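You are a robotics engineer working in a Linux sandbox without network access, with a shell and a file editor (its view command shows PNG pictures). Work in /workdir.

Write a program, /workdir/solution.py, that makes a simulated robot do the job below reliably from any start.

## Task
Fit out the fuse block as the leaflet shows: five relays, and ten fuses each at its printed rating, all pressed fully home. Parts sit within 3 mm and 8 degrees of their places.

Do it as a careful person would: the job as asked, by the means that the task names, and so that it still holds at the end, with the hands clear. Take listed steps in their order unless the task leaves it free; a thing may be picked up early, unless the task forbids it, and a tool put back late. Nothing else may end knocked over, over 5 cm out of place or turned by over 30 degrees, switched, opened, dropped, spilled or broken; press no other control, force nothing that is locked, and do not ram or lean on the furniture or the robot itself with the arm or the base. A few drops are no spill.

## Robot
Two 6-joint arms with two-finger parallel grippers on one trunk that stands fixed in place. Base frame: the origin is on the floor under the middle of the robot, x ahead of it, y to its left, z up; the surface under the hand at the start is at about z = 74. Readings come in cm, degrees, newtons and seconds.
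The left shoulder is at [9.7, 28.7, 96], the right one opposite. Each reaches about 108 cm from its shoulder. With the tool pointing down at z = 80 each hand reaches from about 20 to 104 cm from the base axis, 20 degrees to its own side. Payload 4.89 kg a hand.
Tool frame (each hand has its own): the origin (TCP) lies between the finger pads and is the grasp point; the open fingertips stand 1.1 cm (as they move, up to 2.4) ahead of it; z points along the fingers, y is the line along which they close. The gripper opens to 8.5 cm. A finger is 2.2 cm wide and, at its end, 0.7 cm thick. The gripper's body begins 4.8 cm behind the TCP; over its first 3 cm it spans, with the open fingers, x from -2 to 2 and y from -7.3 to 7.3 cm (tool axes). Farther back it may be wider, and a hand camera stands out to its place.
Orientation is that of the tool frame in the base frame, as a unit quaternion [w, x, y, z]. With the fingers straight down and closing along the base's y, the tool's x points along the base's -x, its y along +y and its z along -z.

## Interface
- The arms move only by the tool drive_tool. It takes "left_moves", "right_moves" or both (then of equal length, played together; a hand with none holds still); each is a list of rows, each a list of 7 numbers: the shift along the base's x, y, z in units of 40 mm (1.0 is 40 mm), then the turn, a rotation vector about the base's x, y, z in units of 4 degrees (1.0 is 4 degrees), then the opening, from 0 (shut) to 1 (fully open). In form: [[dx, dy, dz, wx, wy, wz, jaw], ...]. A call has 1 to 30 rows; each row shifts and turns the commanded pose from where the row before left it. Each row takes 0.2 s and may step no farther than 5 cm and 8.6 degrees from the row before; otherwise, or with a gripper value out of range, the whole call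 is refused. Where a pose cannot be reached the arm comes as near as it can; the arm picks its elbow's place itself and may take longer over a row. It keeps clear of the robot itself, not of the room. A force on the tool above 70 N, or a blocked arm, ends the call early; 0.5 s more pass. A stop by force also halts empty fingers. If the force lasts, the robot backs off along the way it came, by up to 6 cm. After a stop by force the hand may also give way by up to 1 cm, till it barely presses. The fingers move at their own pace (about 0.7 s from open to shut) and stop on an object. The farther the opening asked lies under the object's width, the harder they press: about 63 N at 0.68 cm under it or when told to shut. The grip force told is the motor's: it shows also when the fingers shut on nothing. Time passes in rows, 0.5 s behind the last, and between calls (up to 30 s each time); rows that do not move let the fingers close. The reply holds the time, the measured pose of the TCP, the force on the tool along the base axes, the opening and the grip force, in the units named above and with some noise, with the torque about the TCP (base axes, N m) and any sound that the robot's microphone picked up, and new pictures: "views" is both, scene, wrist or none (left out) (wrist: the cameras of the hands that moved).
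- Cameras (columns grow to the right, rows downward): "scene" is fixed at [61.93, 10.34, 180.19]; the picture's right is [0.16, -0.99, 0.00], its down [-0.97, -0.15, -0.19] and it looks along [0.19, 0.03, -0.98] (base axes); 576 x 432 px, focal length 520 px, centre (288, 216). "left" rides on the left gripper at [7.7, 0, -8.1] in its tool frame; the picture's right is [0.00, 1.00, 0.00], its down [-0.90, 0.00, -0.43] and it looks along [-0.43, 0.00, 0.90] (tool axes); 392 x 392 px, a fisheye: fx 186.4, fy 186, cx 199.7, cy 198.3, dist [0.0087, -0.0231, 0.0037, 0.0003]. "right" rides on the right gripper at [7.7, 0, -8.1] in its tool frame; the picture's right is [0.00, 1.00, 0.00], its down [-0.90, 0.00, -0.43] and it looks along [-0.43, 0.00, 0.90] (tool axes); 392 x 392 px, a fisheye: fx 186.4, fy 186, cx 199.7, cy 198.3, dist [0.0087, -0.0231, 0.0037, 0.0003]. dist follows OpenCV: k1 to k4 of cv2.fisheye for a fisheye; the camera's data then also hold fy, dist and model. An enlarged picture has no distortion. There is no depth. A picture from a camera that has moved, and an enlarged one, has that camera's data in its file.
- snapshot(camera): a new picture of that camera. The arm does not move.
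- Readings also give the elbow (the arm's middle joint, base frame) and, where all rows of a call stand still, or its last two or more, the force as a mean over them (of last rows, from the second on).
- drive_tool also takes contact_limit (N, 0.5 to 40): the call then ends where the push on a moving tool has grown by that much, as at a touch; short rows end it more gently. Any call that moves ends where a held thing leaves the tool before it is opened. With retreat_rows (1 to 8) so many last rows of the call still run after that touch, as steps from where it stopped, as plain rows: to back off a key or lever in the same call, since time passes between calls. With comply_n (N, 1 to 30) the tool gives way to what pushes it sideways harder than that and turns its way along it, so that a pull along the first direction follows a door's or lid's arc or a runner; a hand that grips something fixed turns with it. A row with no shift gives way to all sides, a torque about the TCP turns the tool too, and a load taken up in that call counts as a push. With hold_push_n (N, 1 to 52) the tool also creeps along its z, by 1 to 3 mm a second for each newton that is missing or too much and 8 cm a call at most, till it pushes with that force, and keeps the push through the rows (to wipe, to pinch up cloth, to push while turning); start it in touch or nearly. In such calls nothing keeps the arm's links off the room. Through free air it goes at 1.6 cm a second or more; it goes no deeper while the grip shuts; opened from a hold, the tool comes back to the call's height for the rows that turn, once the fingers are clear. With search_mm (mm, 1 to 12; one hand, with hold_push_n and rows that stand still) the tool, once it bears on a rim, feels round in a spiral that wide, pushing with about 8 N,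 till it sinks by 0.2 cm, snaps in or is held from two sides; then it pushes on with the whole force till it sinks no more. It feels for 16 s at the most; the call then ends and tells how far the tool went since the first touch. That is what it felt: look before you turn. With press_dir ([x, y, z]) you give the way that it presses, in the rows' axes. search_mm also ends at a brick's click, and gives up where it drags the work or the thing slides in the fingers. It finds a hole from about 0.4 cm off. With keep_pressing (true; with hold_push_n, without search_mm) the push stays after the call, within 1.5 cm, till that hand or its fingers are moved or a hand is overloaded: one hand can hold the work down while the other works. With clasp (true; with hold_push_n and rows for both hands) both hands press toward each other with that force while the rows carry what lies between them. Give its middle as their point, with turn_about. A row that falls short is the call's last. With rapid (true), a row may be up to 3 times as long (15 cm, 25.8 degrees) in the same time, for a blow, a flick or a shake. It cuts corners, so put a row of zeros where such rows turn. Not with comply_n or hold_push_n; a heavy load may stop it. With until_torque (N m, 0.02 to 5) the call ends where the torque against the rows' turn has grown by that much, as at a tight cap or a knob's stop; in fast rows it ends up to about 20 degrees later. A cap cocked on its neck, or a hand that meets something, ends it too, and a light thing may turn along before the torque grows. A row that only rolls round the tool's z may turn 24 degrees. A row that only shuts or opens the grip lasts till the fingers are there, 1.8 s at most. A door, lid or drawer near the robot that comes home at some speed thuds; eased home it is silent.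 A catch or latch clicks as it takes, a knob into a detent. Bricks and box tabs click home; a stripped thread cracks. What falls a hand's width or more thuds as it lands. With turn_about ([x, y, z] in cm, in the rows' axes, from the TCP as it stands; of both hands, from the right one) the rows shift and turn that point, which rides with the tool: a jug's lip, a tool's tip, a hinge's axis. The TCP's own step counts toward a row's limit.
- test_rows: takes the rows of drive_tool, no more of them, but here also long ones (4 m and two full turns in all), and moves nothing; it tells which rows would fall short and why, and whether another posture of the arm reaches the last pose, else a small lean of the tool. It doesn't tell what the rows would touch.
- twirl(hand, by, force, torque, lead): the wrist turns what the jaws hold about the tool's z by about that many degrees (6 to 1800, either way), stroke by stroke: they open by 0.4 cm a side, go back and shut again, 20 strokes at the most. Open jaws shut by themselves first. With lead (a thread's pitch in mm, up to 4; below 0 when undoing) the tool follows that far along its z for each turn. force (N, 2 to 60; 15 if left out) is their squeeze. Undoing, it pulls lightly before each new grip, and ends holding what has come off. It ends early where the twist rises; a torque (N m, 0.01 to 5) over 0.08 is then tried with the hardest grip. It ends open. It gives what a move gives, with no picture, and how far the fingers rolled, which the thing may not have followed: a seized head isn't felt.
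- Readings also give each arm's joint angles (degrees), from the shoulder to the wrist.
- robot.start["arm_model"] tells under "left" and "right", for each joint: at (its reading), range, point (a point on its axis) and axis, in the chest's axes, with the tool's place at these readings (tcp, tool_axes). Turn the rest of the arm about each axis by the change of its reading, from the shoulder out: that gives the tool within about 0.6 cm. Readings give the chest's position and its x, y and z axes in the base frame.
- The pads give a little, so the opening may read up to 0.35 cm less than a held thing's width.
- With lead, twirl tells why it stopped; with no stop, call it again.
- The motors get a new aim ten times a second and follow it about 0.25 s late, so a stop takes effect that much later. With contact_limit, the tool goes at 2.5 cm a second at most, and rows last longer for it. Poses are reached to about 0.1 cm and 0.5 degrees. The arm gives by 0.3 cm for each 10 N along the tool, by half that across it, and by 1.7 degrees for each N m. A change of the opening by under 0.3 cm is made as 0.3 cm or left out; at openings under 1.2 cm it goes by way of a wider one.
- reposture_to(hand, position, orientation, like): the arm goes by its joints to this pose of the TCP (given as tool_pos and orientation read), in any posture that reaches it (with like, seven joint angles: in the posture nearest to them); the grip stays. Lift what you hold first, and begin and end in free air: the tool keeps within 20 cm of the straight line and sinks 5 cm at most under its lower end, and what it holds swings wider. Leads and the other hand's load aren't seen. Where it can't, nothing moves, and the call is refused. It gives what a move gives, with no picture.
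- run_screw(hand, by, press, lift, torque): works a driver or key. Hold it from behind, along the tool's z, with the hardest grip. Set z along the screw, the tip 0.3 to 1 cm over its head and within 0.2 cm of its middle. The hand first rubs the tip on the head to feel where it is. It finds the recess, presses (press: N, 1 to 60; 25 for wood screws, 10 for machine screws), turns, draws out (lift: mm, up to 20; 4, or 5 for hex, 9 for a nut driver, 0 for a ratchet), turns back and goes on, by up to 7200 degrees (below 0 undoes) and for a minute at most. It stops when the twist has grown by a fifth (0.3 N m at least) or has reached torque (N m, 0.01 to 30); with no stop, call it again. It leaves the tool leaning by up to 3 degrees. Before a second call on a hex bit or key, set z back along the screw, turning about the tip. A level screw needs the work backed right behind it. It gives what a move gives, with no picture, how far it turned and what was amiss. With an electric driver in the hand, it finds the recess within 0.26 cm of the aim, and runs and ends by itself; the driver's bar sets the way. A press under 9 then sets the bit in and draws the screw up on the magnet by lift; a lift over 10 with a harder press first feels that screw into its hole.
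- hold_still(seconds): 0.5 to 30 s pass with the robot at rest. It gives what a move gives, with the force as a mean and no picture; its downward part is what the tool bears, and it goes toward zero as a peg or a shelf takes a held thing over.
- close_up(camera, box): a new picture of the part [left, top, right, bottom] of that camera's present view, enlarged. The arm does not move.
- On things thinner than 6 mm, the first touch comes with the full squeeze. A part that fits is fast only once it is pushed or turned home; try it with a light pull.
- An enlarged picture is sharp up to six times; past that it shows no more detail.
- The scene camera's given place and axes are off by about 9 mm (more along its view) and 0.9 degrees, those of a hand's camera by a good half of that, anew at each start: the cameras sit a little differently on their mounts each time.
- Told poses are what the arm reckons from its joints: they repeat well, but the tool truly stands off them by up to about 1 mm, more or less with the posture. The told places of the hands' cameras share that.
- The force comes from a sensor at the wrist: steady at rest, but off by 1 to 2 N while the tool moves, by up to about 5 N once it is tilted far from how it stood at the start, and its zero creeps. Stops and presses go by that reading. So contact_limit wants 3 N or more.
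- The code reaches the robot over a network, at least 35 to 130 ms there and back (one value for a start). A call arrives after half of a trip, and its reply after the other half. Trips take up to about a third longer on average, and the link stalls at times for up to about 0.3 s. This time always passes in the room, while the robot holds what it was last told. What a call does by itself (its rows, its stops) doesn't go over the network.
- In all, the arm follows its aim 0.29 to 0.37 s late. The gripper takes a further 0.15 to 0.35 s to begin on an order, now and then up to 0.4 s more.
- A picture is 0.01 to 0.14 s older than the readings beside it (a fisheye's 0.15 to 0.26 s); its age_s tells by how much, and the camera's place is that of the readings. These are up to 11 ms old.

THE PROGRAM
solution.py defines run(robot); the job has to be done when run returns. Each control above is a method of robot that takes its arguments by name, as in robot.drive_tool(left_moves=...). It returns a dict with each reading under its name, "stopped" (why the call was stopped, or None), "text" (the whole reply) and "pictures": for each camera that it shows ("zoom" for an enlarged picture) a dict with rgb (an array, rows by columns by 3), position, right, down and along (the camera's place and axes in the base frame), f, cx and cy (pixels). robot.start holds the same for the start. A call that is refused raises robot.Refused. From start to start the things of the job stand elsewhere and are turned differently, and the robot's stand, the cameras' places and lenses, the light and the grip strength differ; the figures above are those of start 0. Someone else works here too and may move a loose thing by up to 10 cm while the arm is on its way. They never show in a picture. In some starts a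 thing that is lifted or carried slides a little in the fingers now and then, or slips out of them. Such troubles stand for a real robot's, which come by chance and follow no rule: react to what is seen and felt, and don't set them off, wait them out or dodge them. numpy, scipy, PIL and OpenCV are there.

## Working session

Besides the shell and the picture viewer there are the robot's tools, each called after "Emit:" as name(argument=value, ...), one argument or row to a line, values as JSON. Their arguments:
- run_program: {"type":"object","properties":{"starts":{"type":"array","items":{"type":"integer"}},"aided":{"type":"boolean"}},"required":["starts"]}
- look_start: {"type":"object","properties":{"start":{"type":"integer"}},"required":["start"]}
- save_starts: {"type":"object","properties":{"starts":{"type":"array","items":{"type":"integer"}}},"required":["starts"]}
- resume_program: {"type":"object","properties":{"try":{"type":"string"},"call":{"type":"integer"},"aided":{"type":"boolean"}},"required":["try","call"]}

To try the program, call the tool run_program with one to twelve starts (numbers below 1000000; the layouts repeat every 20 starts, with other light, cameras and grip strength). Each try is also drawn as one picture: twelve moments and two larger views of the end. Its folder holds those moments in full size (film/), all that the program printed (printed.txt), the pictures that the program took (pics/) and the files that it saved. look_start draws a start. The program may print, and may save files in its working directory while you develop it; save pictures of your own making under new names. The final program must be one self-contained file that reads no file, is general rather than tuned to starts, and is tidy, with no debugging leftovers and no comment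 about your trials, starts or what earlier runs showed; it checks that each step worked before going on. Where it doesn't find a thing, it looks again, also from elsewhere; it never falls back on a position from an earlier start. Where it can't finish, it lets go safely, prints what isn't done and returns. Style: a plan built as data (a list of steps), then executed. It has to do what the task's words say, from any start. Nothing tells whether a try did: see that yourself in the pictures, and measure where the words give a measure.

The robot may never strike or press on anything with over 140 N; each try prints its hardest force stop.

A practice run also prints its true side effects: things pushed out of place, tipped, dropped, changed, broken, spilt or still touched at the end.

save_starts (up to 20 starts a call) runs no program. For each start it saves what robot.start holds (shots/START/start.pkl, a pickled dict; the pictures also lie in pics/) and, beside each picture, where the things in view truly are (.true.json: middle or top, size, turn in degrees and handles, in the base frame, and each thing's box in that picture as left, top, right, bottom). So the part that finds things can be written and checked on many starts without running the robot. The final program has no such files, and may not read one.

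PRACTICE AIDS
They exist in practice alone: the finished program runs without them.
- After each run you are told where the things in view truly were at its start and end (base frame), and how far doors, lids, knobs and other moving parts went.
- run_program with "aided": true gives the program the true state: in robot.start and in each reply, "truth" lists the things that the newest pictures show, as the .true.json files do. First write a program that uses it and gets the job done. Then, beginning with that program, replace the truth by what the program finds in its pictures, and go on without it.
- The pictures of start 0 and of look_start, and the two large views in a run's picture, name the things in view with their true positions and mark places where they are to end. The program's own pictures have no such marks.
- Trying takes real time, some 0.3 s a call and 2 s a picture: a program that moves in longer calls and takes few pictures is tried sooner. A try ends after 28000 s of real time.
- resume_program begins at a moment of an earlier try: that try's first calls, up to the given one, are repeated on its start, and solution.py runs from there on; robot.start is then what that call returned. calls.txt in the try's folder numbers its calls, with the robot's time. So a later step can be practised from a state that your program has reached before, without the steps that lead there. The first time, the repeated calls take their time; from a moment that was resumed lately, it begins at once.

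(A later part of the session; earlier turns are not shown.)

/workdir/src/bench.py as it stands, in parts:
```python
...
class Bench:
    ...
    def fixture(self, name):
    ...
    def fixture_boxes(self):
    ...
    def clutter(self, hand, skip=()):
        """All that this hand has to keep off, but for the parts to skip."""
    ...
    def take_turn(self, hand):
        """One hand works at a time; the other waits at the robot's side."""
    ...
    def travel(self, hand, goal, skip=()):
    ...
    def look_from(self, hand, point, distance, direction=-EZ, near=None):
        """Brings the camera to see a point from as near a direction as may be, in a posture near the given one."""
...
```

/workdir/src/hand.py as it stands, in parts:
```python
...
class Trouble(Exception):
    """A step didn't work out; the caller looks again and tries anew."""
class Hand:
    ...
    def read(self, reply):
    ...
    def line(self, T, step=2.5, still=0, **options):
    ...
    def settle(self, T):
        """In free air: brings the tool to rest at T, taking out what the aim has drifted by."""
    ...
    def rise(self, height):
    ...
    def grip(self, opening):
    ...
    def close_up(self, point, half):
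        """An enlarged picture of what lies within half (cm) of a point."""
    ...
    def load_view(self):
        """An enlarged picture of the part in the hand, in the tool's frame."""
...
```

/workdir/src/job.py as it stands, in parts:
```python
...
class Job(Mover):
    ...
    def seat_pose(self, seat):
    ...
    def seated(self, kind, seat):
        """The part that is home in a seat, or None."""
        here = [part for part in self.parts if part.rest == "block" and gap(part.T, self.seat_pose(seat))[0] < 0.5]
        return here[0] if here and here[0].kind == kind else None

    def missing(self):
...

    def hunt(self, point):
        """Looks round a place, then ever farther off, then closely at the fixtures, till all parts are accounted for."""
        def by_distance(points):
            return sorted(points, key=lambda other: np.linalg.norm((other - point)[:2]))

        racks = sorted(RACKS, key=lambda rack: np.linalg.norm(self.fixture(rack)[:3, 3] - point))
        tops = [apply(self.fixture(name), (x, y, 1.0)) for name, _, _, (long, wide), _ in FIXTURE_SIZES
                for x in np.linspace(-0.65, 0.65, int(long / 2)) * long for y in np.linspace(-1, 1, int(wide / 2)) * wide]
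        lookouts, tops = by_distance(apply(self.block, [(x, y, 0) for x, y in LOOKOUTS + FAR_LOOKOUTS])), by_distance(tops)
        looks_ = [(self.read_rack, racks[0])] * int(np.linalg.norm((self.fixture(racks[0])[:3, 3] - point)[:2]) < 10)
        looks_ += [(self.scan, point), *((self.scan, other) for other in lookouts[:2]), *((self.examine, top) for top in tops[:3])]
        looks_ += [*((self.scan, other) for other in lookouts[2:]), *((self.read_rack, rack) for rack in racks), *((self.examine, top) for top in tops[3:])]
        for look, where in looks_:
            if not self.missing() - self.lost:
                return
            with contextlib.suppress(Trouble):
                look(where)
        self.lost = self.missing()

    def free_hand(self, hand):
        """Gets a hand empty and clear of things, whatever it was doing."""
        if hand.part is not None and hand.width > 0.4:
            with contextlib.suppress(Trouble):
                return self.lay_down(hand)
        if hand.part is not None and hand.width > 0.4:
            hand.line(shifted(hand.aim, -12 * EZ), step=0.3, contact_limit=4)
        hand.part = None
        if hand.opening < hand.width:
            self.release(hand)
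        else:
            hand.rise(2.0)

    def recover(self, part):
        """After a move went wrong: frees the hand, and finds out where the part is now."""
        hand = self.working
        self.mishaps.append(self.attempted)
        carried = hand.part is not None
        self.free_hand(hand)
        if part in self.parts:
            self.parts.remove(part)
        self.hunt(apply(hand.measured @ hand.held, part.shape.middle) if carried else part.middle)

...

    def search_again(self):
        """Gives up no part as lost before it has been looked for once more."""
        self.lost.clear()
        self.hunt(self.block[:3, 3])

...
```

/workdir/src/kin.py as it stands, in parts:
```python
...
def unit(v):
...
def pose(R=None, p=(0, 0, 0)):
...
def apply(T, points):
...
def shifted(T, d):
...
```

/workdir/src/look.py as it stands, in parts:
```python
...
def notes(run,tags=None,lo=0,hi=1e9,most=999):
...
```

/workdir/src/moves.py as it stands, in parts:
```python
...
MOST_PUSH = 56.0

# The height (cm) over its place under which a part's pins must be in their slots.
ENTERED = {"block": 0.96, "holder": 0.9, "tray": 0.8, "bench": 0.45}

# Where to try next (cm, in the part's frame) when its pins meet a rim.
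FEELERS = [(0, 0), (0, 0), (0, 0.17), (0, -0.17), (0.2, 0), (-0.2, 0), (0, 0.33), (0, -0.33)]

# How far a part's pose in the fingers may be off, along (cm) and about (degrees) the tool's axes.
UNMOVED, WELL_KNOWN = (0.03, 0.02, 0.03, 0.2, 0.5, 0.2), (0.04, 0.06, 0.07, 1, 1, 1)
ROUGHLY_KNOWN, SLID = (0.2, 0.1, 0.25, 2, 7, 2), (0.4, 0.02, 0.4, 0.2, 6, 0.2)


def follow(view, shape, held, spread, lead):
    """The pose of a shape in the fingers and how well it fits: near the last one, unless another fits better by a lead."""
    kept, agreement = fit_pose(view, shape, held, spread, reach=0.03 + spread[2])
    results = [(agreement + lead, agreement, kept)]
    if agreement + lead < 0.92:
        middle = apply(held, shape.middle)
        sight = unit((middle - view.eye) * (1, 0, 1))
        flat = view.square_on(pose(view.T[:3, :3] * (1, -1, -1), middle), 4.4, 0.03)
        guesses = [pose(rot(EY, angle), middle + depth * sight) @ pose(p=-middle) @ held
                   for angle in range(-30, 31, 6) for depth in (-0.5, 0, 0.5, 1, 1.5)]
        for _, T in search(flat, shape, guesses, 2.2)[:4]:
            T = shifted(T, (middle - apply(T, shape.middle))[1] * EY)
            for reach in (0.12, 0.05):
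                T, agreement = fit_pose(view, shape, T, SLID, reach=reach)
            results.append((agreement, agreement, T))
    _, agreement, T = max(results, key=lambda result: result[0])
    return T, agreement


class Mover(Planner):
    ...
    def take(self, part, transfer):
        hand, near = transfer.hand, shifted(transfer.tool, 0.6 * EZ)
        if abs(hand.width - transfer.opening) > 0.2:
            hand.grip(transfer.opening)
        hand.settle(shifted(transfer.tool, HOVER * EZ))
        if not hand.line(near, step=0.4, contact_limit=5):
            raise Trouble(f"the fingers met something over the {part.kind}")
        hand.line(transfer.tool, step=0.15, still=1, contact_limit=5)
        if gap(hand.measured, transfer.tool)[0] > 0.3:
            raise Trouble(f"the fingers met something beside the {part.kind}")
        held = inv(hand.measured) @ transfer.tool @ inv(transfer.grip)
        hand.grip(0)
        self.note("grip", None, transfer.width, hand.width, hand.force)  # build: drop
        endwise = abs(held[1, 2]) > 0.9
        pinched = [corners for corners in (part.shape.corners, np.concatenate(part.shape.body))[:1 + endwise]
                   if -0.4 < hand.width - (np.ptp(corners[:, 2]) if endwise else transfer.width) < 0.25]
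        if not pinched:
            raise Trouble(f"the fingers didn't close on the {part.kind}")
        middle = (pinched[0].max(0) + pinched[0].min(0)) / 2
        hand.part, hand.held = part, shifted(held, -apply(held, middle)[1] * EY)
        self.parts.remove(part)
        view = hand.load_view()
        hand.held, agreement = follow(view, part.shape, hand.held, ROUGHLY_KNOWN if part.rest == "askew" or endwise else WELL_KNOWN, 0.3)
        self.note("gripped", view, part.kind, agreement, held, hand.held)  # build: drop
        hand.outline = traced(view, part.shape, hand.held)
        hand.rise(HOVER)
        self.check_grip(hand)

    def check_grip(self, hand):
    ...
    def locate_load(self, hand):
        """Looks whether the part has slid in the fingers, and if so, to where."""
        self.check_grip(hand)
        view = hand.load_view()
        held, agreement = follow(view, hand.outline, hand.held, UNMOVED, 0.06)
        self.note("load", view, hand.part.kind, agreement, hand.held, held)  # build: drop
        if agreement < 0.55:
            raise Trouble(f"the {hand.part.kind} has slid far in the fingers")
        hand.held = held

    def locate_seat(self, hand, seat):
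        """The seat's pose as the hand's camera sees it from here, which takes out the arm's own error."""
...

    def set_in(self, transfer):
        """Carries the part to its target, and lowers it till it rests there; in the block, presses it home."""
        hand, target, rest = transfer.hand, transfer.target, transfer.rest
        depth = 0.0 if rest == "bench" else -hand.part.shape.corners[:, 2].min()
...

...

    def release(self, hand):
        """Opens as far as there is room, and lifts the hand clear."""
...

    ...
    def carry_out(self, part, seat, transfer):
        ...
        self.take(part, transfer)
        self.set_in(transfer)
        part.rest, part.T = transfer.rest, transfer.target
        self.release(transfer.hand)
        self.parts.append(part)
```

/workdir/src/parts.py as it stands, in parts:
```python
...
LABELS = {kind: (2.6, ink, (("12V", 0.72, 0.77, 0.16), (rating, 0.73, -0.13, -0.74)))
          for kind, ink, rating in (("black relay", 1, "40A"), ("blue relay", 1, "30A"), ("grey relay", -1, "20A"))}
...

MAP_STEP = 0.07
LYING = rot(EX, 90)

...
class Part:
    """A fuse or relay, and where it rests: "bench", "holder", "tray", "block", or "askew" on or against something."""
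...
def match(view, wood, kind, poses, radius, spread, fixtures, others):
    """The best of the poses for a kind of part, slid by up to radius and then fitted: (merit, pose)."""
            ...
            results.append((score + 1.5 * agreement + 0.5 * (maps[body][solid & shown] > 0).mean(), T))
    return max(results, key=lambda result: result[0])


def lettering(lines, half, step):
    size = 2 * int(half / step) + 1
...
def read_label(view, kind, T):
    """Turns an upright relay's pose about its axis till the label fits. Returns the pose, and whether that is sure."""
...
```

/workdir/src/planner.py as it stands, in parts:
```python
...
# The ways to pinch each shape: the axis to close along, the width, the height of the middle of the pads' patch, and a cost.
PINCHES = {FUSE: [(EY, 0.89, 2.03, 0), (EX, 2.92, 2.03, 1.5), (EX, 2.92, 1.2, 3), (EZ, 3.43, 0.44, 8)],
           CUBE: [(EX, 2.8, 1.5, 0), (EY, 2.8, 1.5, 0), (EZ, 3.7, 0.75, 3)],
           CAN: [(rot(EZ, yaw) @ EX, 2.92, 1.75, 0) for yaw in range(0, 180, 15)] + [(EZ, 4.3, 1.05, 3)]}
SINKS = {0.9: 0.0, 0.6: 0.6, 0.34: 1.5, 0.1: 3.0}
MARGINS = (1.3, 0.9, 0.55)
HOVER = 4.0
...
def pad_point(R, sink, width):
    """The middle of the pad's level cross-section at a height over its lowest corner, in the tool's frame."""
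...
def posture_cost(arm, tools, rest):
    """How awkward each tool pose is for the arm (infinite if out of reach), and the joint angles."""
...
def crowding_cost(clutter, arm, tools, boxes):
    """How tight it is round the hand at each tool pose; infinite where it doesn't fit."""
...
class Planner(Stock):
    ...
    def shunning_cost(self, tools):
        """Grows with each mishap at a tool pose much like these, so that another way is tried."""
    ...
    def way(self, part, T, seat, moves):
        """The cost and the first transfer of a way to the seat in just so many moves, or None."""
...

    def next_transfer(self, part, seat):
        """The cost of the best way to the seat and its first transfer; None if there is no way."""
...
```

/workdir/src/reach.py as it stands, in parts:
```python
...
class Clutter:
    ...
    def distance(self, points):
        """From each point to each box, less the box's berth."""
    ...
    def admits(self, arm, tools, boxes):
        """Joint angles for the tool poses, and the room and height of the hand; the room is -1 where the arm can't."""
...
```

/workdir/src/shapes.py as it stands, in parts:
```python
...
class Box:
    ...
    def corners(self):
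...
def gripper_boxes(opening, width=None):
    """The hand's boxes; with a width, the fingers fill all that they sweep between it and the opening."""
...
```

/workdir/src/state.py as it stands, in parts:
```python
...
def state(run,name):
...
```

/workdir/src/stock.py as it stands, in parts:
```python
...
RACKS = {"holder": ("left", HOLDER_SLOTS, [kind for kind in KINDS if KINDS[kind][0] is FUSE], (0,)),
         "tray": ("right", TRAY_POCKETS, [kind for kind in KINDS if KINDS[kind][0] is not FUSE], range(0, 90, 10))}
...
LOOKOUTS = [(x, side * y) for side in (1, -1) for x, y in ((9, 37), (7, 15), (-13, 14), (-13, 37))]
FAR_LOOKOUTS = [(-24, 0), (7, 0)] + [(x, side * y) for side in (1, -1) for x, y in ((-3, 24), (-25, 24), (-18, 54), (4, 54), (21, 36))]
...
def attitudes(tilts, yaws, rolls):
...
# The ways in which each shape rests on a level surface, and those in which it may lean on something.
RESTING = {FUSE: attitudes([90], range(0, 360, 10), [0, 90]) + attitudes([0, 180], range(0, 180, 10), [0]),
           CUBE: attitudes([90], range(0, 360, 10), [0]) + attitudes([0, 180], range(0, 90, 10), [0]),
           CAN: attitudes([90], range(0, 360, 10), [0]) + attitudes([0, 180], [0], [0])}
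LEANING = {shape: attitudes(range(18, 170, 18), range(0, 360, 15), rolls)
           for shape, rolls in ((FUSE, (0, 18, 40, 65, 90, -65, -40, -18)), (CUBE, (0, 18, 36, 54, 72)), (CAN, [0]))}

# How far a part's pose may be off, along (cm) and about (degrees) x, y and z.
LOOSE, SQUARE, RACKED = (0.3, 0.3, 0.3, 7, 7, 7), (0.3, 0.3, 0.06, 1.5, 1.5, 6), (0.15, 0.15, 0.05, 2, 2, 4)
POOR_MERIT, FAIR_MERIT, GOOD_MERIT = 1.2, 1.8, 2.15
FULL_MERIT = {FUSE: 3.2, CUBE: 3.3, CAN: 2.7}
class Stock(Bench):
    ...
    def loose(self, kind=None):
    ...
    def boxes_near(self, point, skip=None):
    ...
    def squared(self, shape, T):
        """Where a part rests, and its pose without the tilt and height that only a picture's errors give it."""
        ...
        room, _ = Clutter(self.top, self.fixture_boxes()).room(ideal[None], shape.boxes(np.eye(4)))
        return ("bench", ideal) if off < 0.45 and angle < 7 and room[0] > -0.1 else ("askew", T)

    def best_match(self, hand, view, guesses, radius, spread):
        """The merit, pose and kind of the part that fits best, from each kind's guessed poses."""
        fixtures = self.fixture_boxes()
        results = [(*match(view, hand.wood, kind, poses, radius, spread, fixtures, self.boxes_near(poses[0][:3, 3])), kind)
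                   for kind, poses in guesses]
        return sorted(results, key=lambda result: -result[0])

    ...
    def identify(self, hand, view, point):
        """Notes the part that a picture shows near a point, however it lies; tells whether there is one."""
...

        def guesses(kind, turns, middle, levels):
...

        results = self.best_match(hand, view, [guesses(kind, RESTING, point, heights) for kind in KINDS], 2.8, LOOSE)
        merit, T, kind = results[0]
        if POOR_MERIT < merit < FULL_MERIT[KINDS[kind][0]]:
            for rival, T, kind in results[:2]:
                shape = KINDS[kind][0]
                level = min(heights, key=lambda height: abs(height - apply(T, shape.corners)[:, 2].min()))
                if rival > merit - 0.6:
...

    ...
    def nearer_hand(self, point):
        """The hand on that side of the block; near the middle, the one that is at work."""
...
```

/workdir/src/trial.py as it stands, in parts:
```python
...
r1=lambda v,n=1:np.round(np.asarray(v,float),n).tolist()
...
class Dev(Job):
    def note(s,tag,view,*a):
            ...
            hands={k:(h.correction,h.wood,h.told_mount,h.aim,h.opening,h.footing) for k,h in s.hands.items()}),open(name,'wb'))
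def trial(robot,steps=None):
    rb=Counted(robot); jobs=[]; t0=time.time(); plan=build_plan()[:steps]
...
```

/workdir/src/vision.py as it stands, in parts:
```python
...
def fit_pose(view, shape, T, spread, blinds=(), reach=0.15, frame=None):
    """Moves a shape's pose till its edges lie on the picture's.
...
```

```bash
cd /workdir/src; python - <<'E'
def sub(name,*pairs):
    s=open(name).read()
    for a,b in pairs:
        assert s.count(a)==1,(name,a,s.count(a))
        s=s.replace(a,b)
    open(name,'w').write(s)

sub('stock.py',
("""RESTING = {FUSE: attitudes([90], range(0, 360, 10), [0, 90]) + attitudes([0, 180], range(0, 180, 10), [0]),
           CUBE: attitudes([90], range(0, 360, 10), [0]) + attitudes([0, 180], range(0, 90, 10), [0]),
           CAN: attitudes([90], range(0, 360, 10), [0]) + attitudes([0, 180], [0], [0])}
""","""RESTING = {FUSE: attitudes([90], range(0, 360, 10), [0, 90]) + attitudes([0, 180], range(0, 180, 10), [0]),
           CUBE: attitudes([90], range(0, 360, 10), [0]) + attitudes([0], range(0, 90, 10), [0]),
           CAN: attitudes([90], range(0, 360, 10), [0]) + attitudes([0], [0], [0])}
OVERTURNED = {CUBE: attitudes([180], range(0, 90, 10), [0]), CAN: attitudes([180], [0], [0])}
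"""),
("""        return ("bench", ideal) if off < 0.45 and angle < 7 and room[0] > -0.1 else ("askew", T)
""","""        if off < 0.45 and angle < 7 and room[0] > -0.1:
            return "bench", ideal
        return "askew", shifted(T, max(0.0, self.top - apply(T, shape.corners)[:, 2].min()) * EZ)
"""),
("""        merit, T, kind = results[0]
        if POOR_MERIT""","""        merit, T, kind = results[0]
        if kind in LABELS and T[2, 2] > 0.9 and not read_label(view, kind, T)[1]:
            results[0] = merit - LABEL_MERIT, T, kind
            results += self.best_match(hand, view, [guesses(other, OVERTURNED, point, heights) for other in LABELS], 2.8, LOOSE)
        if POOR_MERIT"""),
("""        fixtures = self.fixture_boxes()
        results = [(*match(view, hand.wood, kind, poses, radius, spread, fixtures, self.boxes_near(poses[0][:3, 3])), kind)
                   for kind, poses in guesses]
""","""        fixtures = self.fixture_boxes()
        results = [(*match(view, hand.wood, kind, poses, radius, spread, fixtures, self.boxes_near(poses[0][:3, 3])), kind)
                   for kind, poses in guesses]
"""))

sub('parts.py',
("""MAP_STEP = 0.07
""","""LABEL_MERIT = 0.5
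MAP_STEP = 0.07
"""),
("""    return max(results, key=lambda result: result[0])


def lettering""","""    merit, T = max(results, key=lambda result: result[0])
    legible = merit > 1.2 and kind in LABELS and T[2, 2] > 0.9 and read_label(view, kind, T)[1]
    return merit + LABEL_MERIT * legible, T


def lettering"""))

sub('planner.py',
("(EX, 2.92, 1.2, 3), (EZ","(EX, 2.92, 1.2, 3), (EX, 2.92, 0.5, 6), (EZ"),
("SINKS = {0.9: 0.0, 0.6: 0.6, 0.34: 1.5, 0.1: 3.0}","SINKS = {0.9: 0.0, 0.6: 0.6, 0.34: 1.5, 0.1: 3.0, 0.01: 5.0}"),
("""    def next_transfer(self""",'''    def touch(self, part, shift):
        """A hand, and the tool pose in which its shut fingertips bear on top of a part and have room for a shift."""
        body = apply(part.T, np.concatenate(part.shape.body))
        top = np.r_[(body.max(0) + body.min(0))[:2] / 2, body[:, 2].max()]
        turns = [rot(EZ, yaw) @ rot(EY, lean) @ DOWN for yaw in range(0, 360, 15) for lean in range(-35, 36, 7)]
        tools, found = np.array([pose(R, top - R @ pad_point(R, 0.01, 0)) for R in turns]), []
        for hand in self.hands.values():
            cost = self.shunning_cost(tools) + (hand is not self.working) + 0.01 * np.abs(hand.arm.ik(tools)[0] - hand.joints).max(1)
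            for ends in (tools, pose(p=shift) @ tools):
                cost += posture_cost(hand.arm, ends, "block")[0] + crowding_cost(self.clutter(hand, [part]), hand.arm, ends, gripper_boxes(0))
            found.append((cost.min(), hand, tools[cost.argmin()]))
        cost, hand, tool = min(found, key=lambda entry: entry[0])
        if not np.isfinite(cost):
            raise Trouble(f"the fingertips can't get at the {part.kind}")
        return hand, tool

    def way_out(self, part):
        """The level shift that takes a part farthest from all that is round it."""
        shifts = np.array([rot(EZ, yaw) @ EX for yaw in range(0, 360, 15)]) * 5.0
        ways = apply(part.T, part.shape.corners[::4])[None, None] + shifts[:, None, None] * np.array([0.2, 0.5, 1])[:, None, None]
        clear = self.clutter(self.working, [part]).distance(ways).min((2, 3))
        return shifts[(clear + 10 * np.minimum(clear, 0)).sum(1).argmax()]

    def next_transfer(self'''))

sub('moves.py',
("""# The height (cm) over its place under which a part's pins must be in their slots.
ENTERED = {"block": 0.96, "holder": 0.9, "tray": 0.8, "bench": 0.45}
""","""# Heights (cm) over its place: under these a part rests in it, or has its pins in the block's slots, or is home.
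RESTING_HEIGHT = {"holder": 0.85, "tray": 0.8, "bench": 0.45}
ENTERED_HEIGHT = {FUSE: 0.82, CUBE: 0.97, CAN: 0.97}
HOME_HEIGHT = 0.17
"""),
("FEELERS = [(0, 0), (0, 0), (0, 0.17), (0, -0.17), (0.2, 0), (-0.2, 0), (0, 0.33), (0, -0.33)]",
 "FEELERS = [(0, 0), (0, 0.17), (0, 0), (0, -0.17), (0.2, 0), (-0.2, 0), (0, 0.33), (0, -0.33)]"),
("""# How far a part's pose in the fingers may be off, along (cm) and about (degrees) the tool's axes.
UNMOVED, WELL_KNOWN = (0.03, 0.02, 0.03, 0.2, 0.5, 0.2), (0.04, 0.06, 0.07, 1, 1, 1)
ROUGHLY_KNOWN, SLID = (0.2, 0.1, 0.25, 2, 7, 2), (0.4, 0.02, 0.4, 0.2, 6, 0.2)
""","""# How far a part's pose in the fingers may be off (cm, degrees): just gripped, in the base's axes; later, in the tool's.
GRIPPED, GRIPPED_ASKEW = (0.15, 0.15, 0.05, 1.2, 1.2, 1.2), (0.2, 0.2, 0.2, 4, 4, 4)
UNMOVED, SLID = (0.03, 0.02, 0.03, 0.2, 0.5, 0.2), (0.4, 0.02, 0.4, 0.2, 6, 0.2)
"""),
('''def follow(view, shape, held, spread, lead):
    """The pose of a shape in the fingers and how well it fits: near the last one, unless another fits better by a lead."""
    kept, agreement = fit_pose(view, shape, held, spread, reach=0.03 + spread[2])
    results = [(agreement + lead, agreement, kept)]
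''','''def follow(view, shape, held, agreement, lead):
    """The pose of a shape in the fingers and how well it fits: the given ones, unless another fits better by a lead."""
    results = [(agreement + lead, agreement, held)]
'''),
("""        view = hand.load_view()
        hand.held, agreement = follow(view, part.shape, hand.held, ROUGHLY_KNOWN if part.rest == "askew" or endwise else WELL_KNOWN, 0.3)
""","""        view, spread = hand.load_view(), GRIPPED_ASKEW if part.rest == "askew" or endwise else GRIPPED
        upright = pose(hand.measured[:3, :3].T, apply(hand.held, part.shape.middle))
        hand.held, agreement = follow(view, part.shape, *fit_pose(view, part.shape, hand.held, spread, frame=upright), 0.35)
"""),
("follow(view, hand.outline, hand.held, UNMOVED, 0.06)","follow(view, hand.outline, *fit_pose(view, hand.outline, hand.held, UNMOVED, reach=0.06), 0.06)"))

s=open('moves.py').read()
a=s.index("    def set_in("); b=s.index("    def release(")
s=s[:a]+'''    def lower(self, transfer, feeler):
        """Lowers the part onto its target, offset by a feeler. Returns the target as it was seen, and the height over it."""
        hand, target, rest = transfer.hand, transfer.target, transfer.rest
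        depth = 0.0 if rest == "bench" else -hand.part.shape.corners[:, 2].min()
        over = shifted(target, (depth + 1.6) * EZ) @ inv(hand.held)
        if gap(hand.aim, over)[0] > depth + 2.5 or hand.aim[2, 3] > over[2, 3]:
            self.travel(hand, over)
        hand.line(shifted(hand.aim, (over[2, 3] - hand.aim[2, 3]) * EZ), step=1.0)
        hand.settle(over)
        self.locate_load(hand)
        place = self.locate_seat(hand, target) if rest == "block" else target
        tool = place @ pose(p=(*feeler, 0)) @ inv(hand.held)
        off, angle = gap(inv(hand.held), transfer.grip)
        _, room, low = self.clutter(hand).admits(hand.arm, [tool], gripper_boxes(hand.width))
        if rest != "bench" and off > 1.2 or angle > 25 or min(room[0], low[0]) < -0.15:
            raise Trouble(f"the {hand.part.kind} sits badly in the fingers")
        hand.settle(shifted(tool, (depth + 0.5) * EZ))
        hand.line(shifted(tool, -0.3 * EZ), step=0.15, still=1, contact_limit=11 if rest == "block" else 3.5)
        self.check_grip(hand)
        self.note("lower", None, rest, feeler, hand.measured[2, 3] - tool[2, 3], hand.force, hand.heard)  # build: drop
        return place, hand.measured[2, 3] - tool[2, 3]

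    def press(self, hand, floor):
        """Pushes straight down, harder step by step, till there is a snap or the tool is down to a floor. Tells of the snap."""
        while "snap" not in hand.heard and hand.force[2] < MOST_PUSH and hand.measured[2, 3] > floor:
            if hand.aim[2, 3] < hand.measured[2, 3] - 4 or not hand.line(shifted(hand.aim, -0.4 * EZ), step=0.2, slack=5):
                break
        snapped = "snap" in hand.heard
        self.note("press", None, hand.measured[2, 3] - floor - 0.4, hand.force, hand.heard)  # build: drop
        hand.line(shifted(hand.aim, hand.measured[:3, 3] - hand.aim[:3, 3]), step=0.8, slack=5)
        return snapped

    def set_in(self, transfer):
        """Brings the part to rest at its target; in the block, presses it in. Returns how far it still stands out."""
        hand, highest = transfer.hand, 0.0
        self.attempted = transfer.target @ transfer.grip
        for feeler in FEELERS:
            place, height = self.lower(transfer, feeler)
            highest = max(highest, height)
            if transfer.rest != "block":
                if height < RESTING_HEIGHT[transfer.rest]:
                    return 0.0
            elif height < ENTERED_HEIGHT[hand.part.shape] + 0.15 * (height < highest - 0.2):
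                if self.press(hand, hand.measured[2, 3] - height - 0.4):
                    return 0.0
                self.locate_load(hand)
                proud = (hand.measured @ hand.held)[2, 3] - place[2, 3]
                if proud < max(HOME_HEIGHT, height - 0.2):
                    return max(proud, 0.0)
        raise Trouble(f"the {hand.part.kind} doesn't go into its place")

    def set_fingertips(self, part, shift):
        """Sets a hand's shut fingertips down on a part, and returns that hand."""
        hand, self.attempted = self.touch(part, shift)
        self.take_turn(hand)
        hand.grip(0)
        self.travel(hand, shifted(self.attempted, 1.5 * EZ))
        hand.settle(shifted(self.attempted, 1.5 * EZ))
        if hand.line(shifted(self.attempted, -1.2 * EZ), step=0.2, contact_limit=4):
            hand.rise(HOVER)
            raise Trouble(f"the fingertips didn't meet the {part.kind}")
        return hand

    def push_home(self, part, seat):
        """Presses on top of a part that stands out of its seat."""
        proud = part.T[2, 3] - seat[2, 3]
        hand = self.set_fingertips(part, -proud * EZ)
        self.press(hand, hand.measured[2, 3] - proud - 0.4)
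        hand.rise(HOVER)
        part.T = shifted(part.T, -proud * EZ)

    def draw_out(self, part):
        """Slides a part that can't be gripped where it lies toward the open bench."""
        shift = self.way_out(part)
        hand = self.set_fingertips(part, shift)
        hand.line(shifted(hand.aim, shift), step=0.4, slack=5, hold_push_n=6, press_dir=[0, 0, -1])
        self.note("info", None, "DRAW", part.kind, shift.round(1), hand.force, hand.stopped)  # build: drop
        hand.aim = hand.measured
        hand.rise(HOVER)

'''+s[b:]
s=s.replace("""        self.set_in(transfer)
        part.rest, part.T = transfer.rest, transfer.target
        self.release(transfer.hand)
        self.parts.append(part)
""","""        proud = self.set_in(transfer)
        part.rest, part.T = transfer.rest, shifted(transfer.target, proud * EZ)
        self.release(transfer.hand)
        self.parts.append(part)
        if proud:
            self.push_home(part, seat)
""")
open('moves.py','w').write(s)
E
grep -h "^ *[0-9]* inspect" ../runs/012_*/log.txt | sed 's/.*inspect //' | awk '{m=$(NF-3); z=$NF; gsub(/\]/,"",z); print m, z, $1,$2}' | sort -n | awk 'NR<=6{print} {if($2>mx)mx=$2; if($2<mn)mn=$2} END{print mn,mx,NR}'
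```

```text
2.17 0.02 flasher 2.17
2.25 0.02 flasher 2.25
2.25 0.07 flasher 2.25
2.28 0.02 black relay
2.30 0.07 flasher 2.30
2.33 0.03 flasher 2.33
-0.04 0.07 88
```

```bash
cd /workdir/src; cat > ed.py <<'E'
def sub(name,*pairs):
    s=open(name).read()
    for a,b in pairs:
        assert s.count(a)==1,(name,a,s.count(a))
        s=s.replace(a,b)
    open(name,'w').write(s)
def cut(name,start,end,new):
    s=open(name).read(); a=s.index(start); b=s.index(end,a) if end else len(s)
    open(name,'w').write(s[:a]+new+s[b:])
E
python - <<'E'
from ed import *
sub('moves.py',
('''    def lower(self, transfer, feeler):''','''    def lower(self, transfer, depth, feeler):'''),
('''        depth = 0.0 if rest == "bench" else -hand.part.shape.corners[:, 2].min()
        over = shifted(target, (depth + 1.6) * EZ) @ inv(hand.held)
        if gap(hand.aim, over)[0] > depth + 2.5 or hand.aim[2, 3] > over[2, 3]:
            self.travel(hand, over)
        hand.line(shifted(hand.aim, (over[2, 3] - hand.aim[2, 3]) * EZ), step=1.0)
        hand.settle(over)
''','''        hand.settle(shifted(target, (depth + 1.6) * EZ) @ inv(hand.held))
'''),
('''        self.attempted = transfer.target @ transfer.grip
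        for feeler in FEELERS:
            place, height = self.lower(transfer, feeler)
''','''        depth = 0.0 if transfer.rest == "bench" else -hand.part.shape.corners[:, 2].min()
        self.attempted = transfer.target @ transfer.grip
        self.travel(hand, shifted(transfer.target, (depth + 1.6) * EZ) @ inv(hand.held))
        for feeler in FEELERS:
            place, height = self.lower(transfer, depth, feeler)
'''),
('''                    return max(proud, 0.0)
''','''                    return max(proud, 0.0)
            hand.rise(depth + 0.5)
'''))
cut('job.py','    def hunt(','    def free_hand(','''    def searches(self, point):
        """The looks to take for a part last known at a point: round it, then ever farther off, then closely at the fixtures."""
        def away(other):
            return np.linalg.norm((other - point)[:2])

        racks = sorted(RACKS, key=lambda rack: away(self.fixture(rack)[:3, 3]))
        lookouts = sorted(apply(self.block, [(x, y, 0) for x, y in LOOKOUTS + FAR_LOOKOUTS]), key=away)
        tops = sorted((apply(self.fixture(name), (x, y, 1.0)) for name, _, _, (long, wide), _ in FIXTURE_SIZES
                       for x in np.linspace(-0.65, 0.65, int(long / 2)) * long for y in np.linspace(-1, 1, int(wide / 2)) * wide), key=away)
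        stages = [(self.read_rack, [rack for rack in racks if away(self.fixture(rack)[:3, 3]) < 10]),
                  (self.scan, [point] + lookouts[:2]), (self.examine, tops[:3]),
                  (self.scan, lookouts[2:]), (self.read_rack, racks), (self.examine, tops[3:])]
        return [(look, place) for look, places in stages for place in places]

    def hunt(self, point):
        """Looks till all parts are accounted for; those that aren't found count as lost."""
        for look, place in self.searches(point):
            if not self.missing() - self.lost:
                return
            with contextlib.suppress(Trouble):
                look(place)
        self.lost = self.missing()

''')
cut('job.py','    def recover(','    def search_again(','''    def find_again(self, part):
        """Forgets where a part was, and looks for it."""
        if part in self.parts:
            self.parts.remove(part)
        self.hunt(part.middle)

    def recover(self, part):
        """After a move went wrong: frees the hand, and finds out where the part is now."""
        hand = self.working
        self.mishaps.append(self.attempted)
        carried = hand.part is not None
        self.free_hand(hand)
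        if carried:
            part.T = hand.measured @ hand.held
        if part.rest != "block":
            self.find_again(part)

    def choose(self, places):
        """The part to move next, its seat and the transfer. Parts on the block come first, then those that stand ready."""
        def stage(part):
            on_block = (np.abs(apply(inv(self.block), part.middle)[:2]) < FIXTURE_SIZES[0][2]).all()
            return 0 if on_block else 1 if part.upright else 3 if part.rest == "askew" else 2

        def stubborn(part):
            return part.rest not in RACKS and sum(np.linalg.norm(T[:3, 3] - part.middle) < 3.5 for T in self.mishaps) > 3

        for rank, (kind, seat) in itertools.product(range(4), places):
            parts = [part for part in self.loose(kind) if stage(part) == rank and not stubborn(part)]
            ways = [(self.next_transfer(part, self.seat_pose(seat)), part) for part in parts]
            ways = [(*way, part) for way, part in ways if way is not None]
            if ways:
                cost, transfer, part = min(ways, key=lambda way: way[0])
                self.note("info", None, "  cost", round(cost, 1))  # build: drop
                return part, self.seat_pose(seat), transfer
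        return None

    def fill(self, places):
        """Brings a part of the right kind home in each of the places."""
        for turn in range(3 * len(places) + 12):
            empty = [place for place in places if not self.seated(*place)]
            choice = self.choose(empty)
            stuck = [part for kind, _ in empty for part in self.loose(kind) if part.rest not in RACKS]
            if choice is None and not stuck:
                if empty: self.note("trouble", None, f"no way for {empty}, missing {self.missing()}")  # build: drop
                return
            part = stuck[turn % len(stuck)] if choice is None else choice[0]
            try:
                if choice is None:
                    self.draw_out(part)
                    self.find_again(part)
                else:
                    self.carry_out(*choice)
            except Trouble as trouble:
                self.note("trouble", None, trouble)  # build: drop
                self.recover(part)

    def measure_seated(self, part, seat):
        """Looks at a seated part from the side. Returns how far it stands out, or None if it isn't there."""
        hand = self.nearer_hand(part.middle)
        self.look_from(hand, part.middle, 19, unit((0.75, 0, -1)))
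        seen = self.locate_seat(hand, pose(part.T[:3, :3], seat[:3, 3]))
        view, guesses = hand.close_up(part.middle, 3.8), [shifted(seen, height * EZ) for height in (0, 0.4, 0.8, 1.2)]
        merit, T = match(view, hand.wood, part.kind, guesses, 0.1, SEATED, self.fixture_boxes(), self.boxes_near(part.middle, part))
        self.note("inspect", view, part.kind, merit, T, seen)  # build: drop
        part.T[2, 3] = seat[2, 3] + max(0.0, T[2, 3] - seen[2, 3])
        return T[2, 3] - seen[2, 3] if merit > FAIR_MERIT else None

    def inspect(self, places):
        """Checks that each part is home, and pushes one that isn't; if that doesn't help, it counts as loose again."""
        for kind, seat in places:
            part = self.seated(kind, seat)
            if part is None or part in self.confirmed:
                continue
            proud = self.measure_seated(part, self.seat_pose(seat))
            if proud is not None and proud > HOME_HEIGHT:
                self.push_home(part, self.seat_pose(seat))
                proud = self.measure_seated(part, self.seat_pose(seat))
            if proud is None:
                self.find_again(part)
            elif proud > HOME_HEIGHT + 0.08:
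                part.rest = "askew"
            else:
                self.confirmed.append(part)

''')
sub('job.py',
('''        here = [part for part in self.parts if part.rest == "block" and gap(part.T, self.seat_pose(seat))[0] < 0.5]
''','''        here = [part for part in self.parts if part.rest == "block" and gap(part.T, self.seat_pose(seat))[0] < 1.5]
'''))
sub('stock.py',
("LOOSE, SQUARE, RACKED = (0.3, 0.3, 0.3, 7, 7, 7), (0.3, 0.3, 0.06, 1.5, 1.5, 6), (0.15, 0.15, 0.05, 2, 2, 4)\n",
 "LOOSE, SQUARE = (0.3, 0.3, 0.3, 7, 7, 7), (0.3, 0.3, 0.06, 1.5, 1.5, 6)\nRACKED, SEATED = (0.15, 0.15, 0.05, 2, 2, 4), (0.04, 0.04, 0.3, 1, 1, 2)\n"))
E
cat > ../t.py <<'E'
import sys; sys.path.insert(0,'/workdir/src')
from state import *
b=state('012_start111','end'); p=[p for p in b.parts if p.rest=='askew'][0]
p.rest,p.T=b.squared(FUSE,p.T); print(p.rest,pp(inv(b.fixture('holder'))@p.T))
t=time.time(); w=b.next_transfer(p,b.seat_pose(FUSE_SEATS[5])); print(w and (w[0],w[1].width,w[1].rest),time.time()-t)
s=b.way_out(p); h,T=b.touch(p,s); print(s,h.side,pp(T),time.time()-t)
b=state('012_start102','end')
for name,T in[('cube',b.parts[3]),('fuse',b.parts[8])]:
    h,tool=b.touch(T,-.4*EZ); print(T.kind,h.side,pp(tool))
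end,ns=notes('012_start102',['353','1090'])
for n,t,v,a,truth,parts,side,tool in ns:
    b.parts=[Part(*p) for p in parts]; t=time.time(); print(b.identify(b.hands[side],v,apply(a[2],CAN.middle)),b.parts[-1].kind,b.parts[-1].rest,b.parts[-1].T[2,:3],time.time()-t)
    w=b.next_transfer(b.parts[-1],b.seat_pose(RELAY_SEATS[2])); print(w and w[0])
E
python ../t.py
```

```text
askew [-2.45 11.92 -1.32 85.37 20.51 19.92]
(np.float64(40.037255262326), np.float64(2.92), 'bench') 2.9907238483428955
[0. 5. 0.] left [  69.54   25.18   77.6    46.59 -173.87   -0.  ] 3.164262056350708
black relay right [ 74.83 -20.37  83.5    0.   180.     0.  ]
60 A fuse right [ 69.25  -6.07  83.04   0.   180.     0.  ]
True flasher bench [-0. -0.  1.] 1.2414164543151855
6.435773649966349
True flasher bench [-0. -0.  1.] 1.1695442199707031
6.565491606108746
```

```bash
cd /workdir/src; python - <<'E'
from ed import *
sub('trial.py',
("def trial(robot,steps=None):","""class Forced(Dev):
    count=0
    def next_transfer(s,part,seat):
        if part.rest=='askew' and not getattr(s,'drawn',0)>=2: return None
        return super().next_transfer(part,seat)
    def draw_out(s,part):
        s.drawn=getattr(s,'drawn',0)+1; s.note('info',None,'before',part.kind,r1(apply(inv(s.block),part.middle))); super().draw_out(part)
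    def set_in(s,transfer):
        s.count+=transfer.rest=='block'
        if transfer.rest!='block' or s.count%3: return super().set_in(transfer)
        hand=transfer.hand; depth=-hand.part.shape.corners[:,2].min(); s.attempted=transfer.target@transfer.grip
        s.travel(hand,shifted(transfer.target,(depth+1.6)*EZ)@inv(hand.held)); place,h=s.lower(transfer,depth,(0,0))
        if h>ENTERED_HEIGHT[hand.part.shape]: hand.rise(depth+.5); return super().set_in(transfer)
        s.note('info',None,'LEFT PROUD'); return h if s.count%2 else 0.0
def trial(robot,steps=None,Dev=Dev):"""))
E
cat > ../solution.py <<'E'
import sys; sys.path.insert(0,'/workdir/src')
from trial import trial, Forced
def run(robot): trial(robot,Dev=Forced)
E
```

```text
(no output)
```

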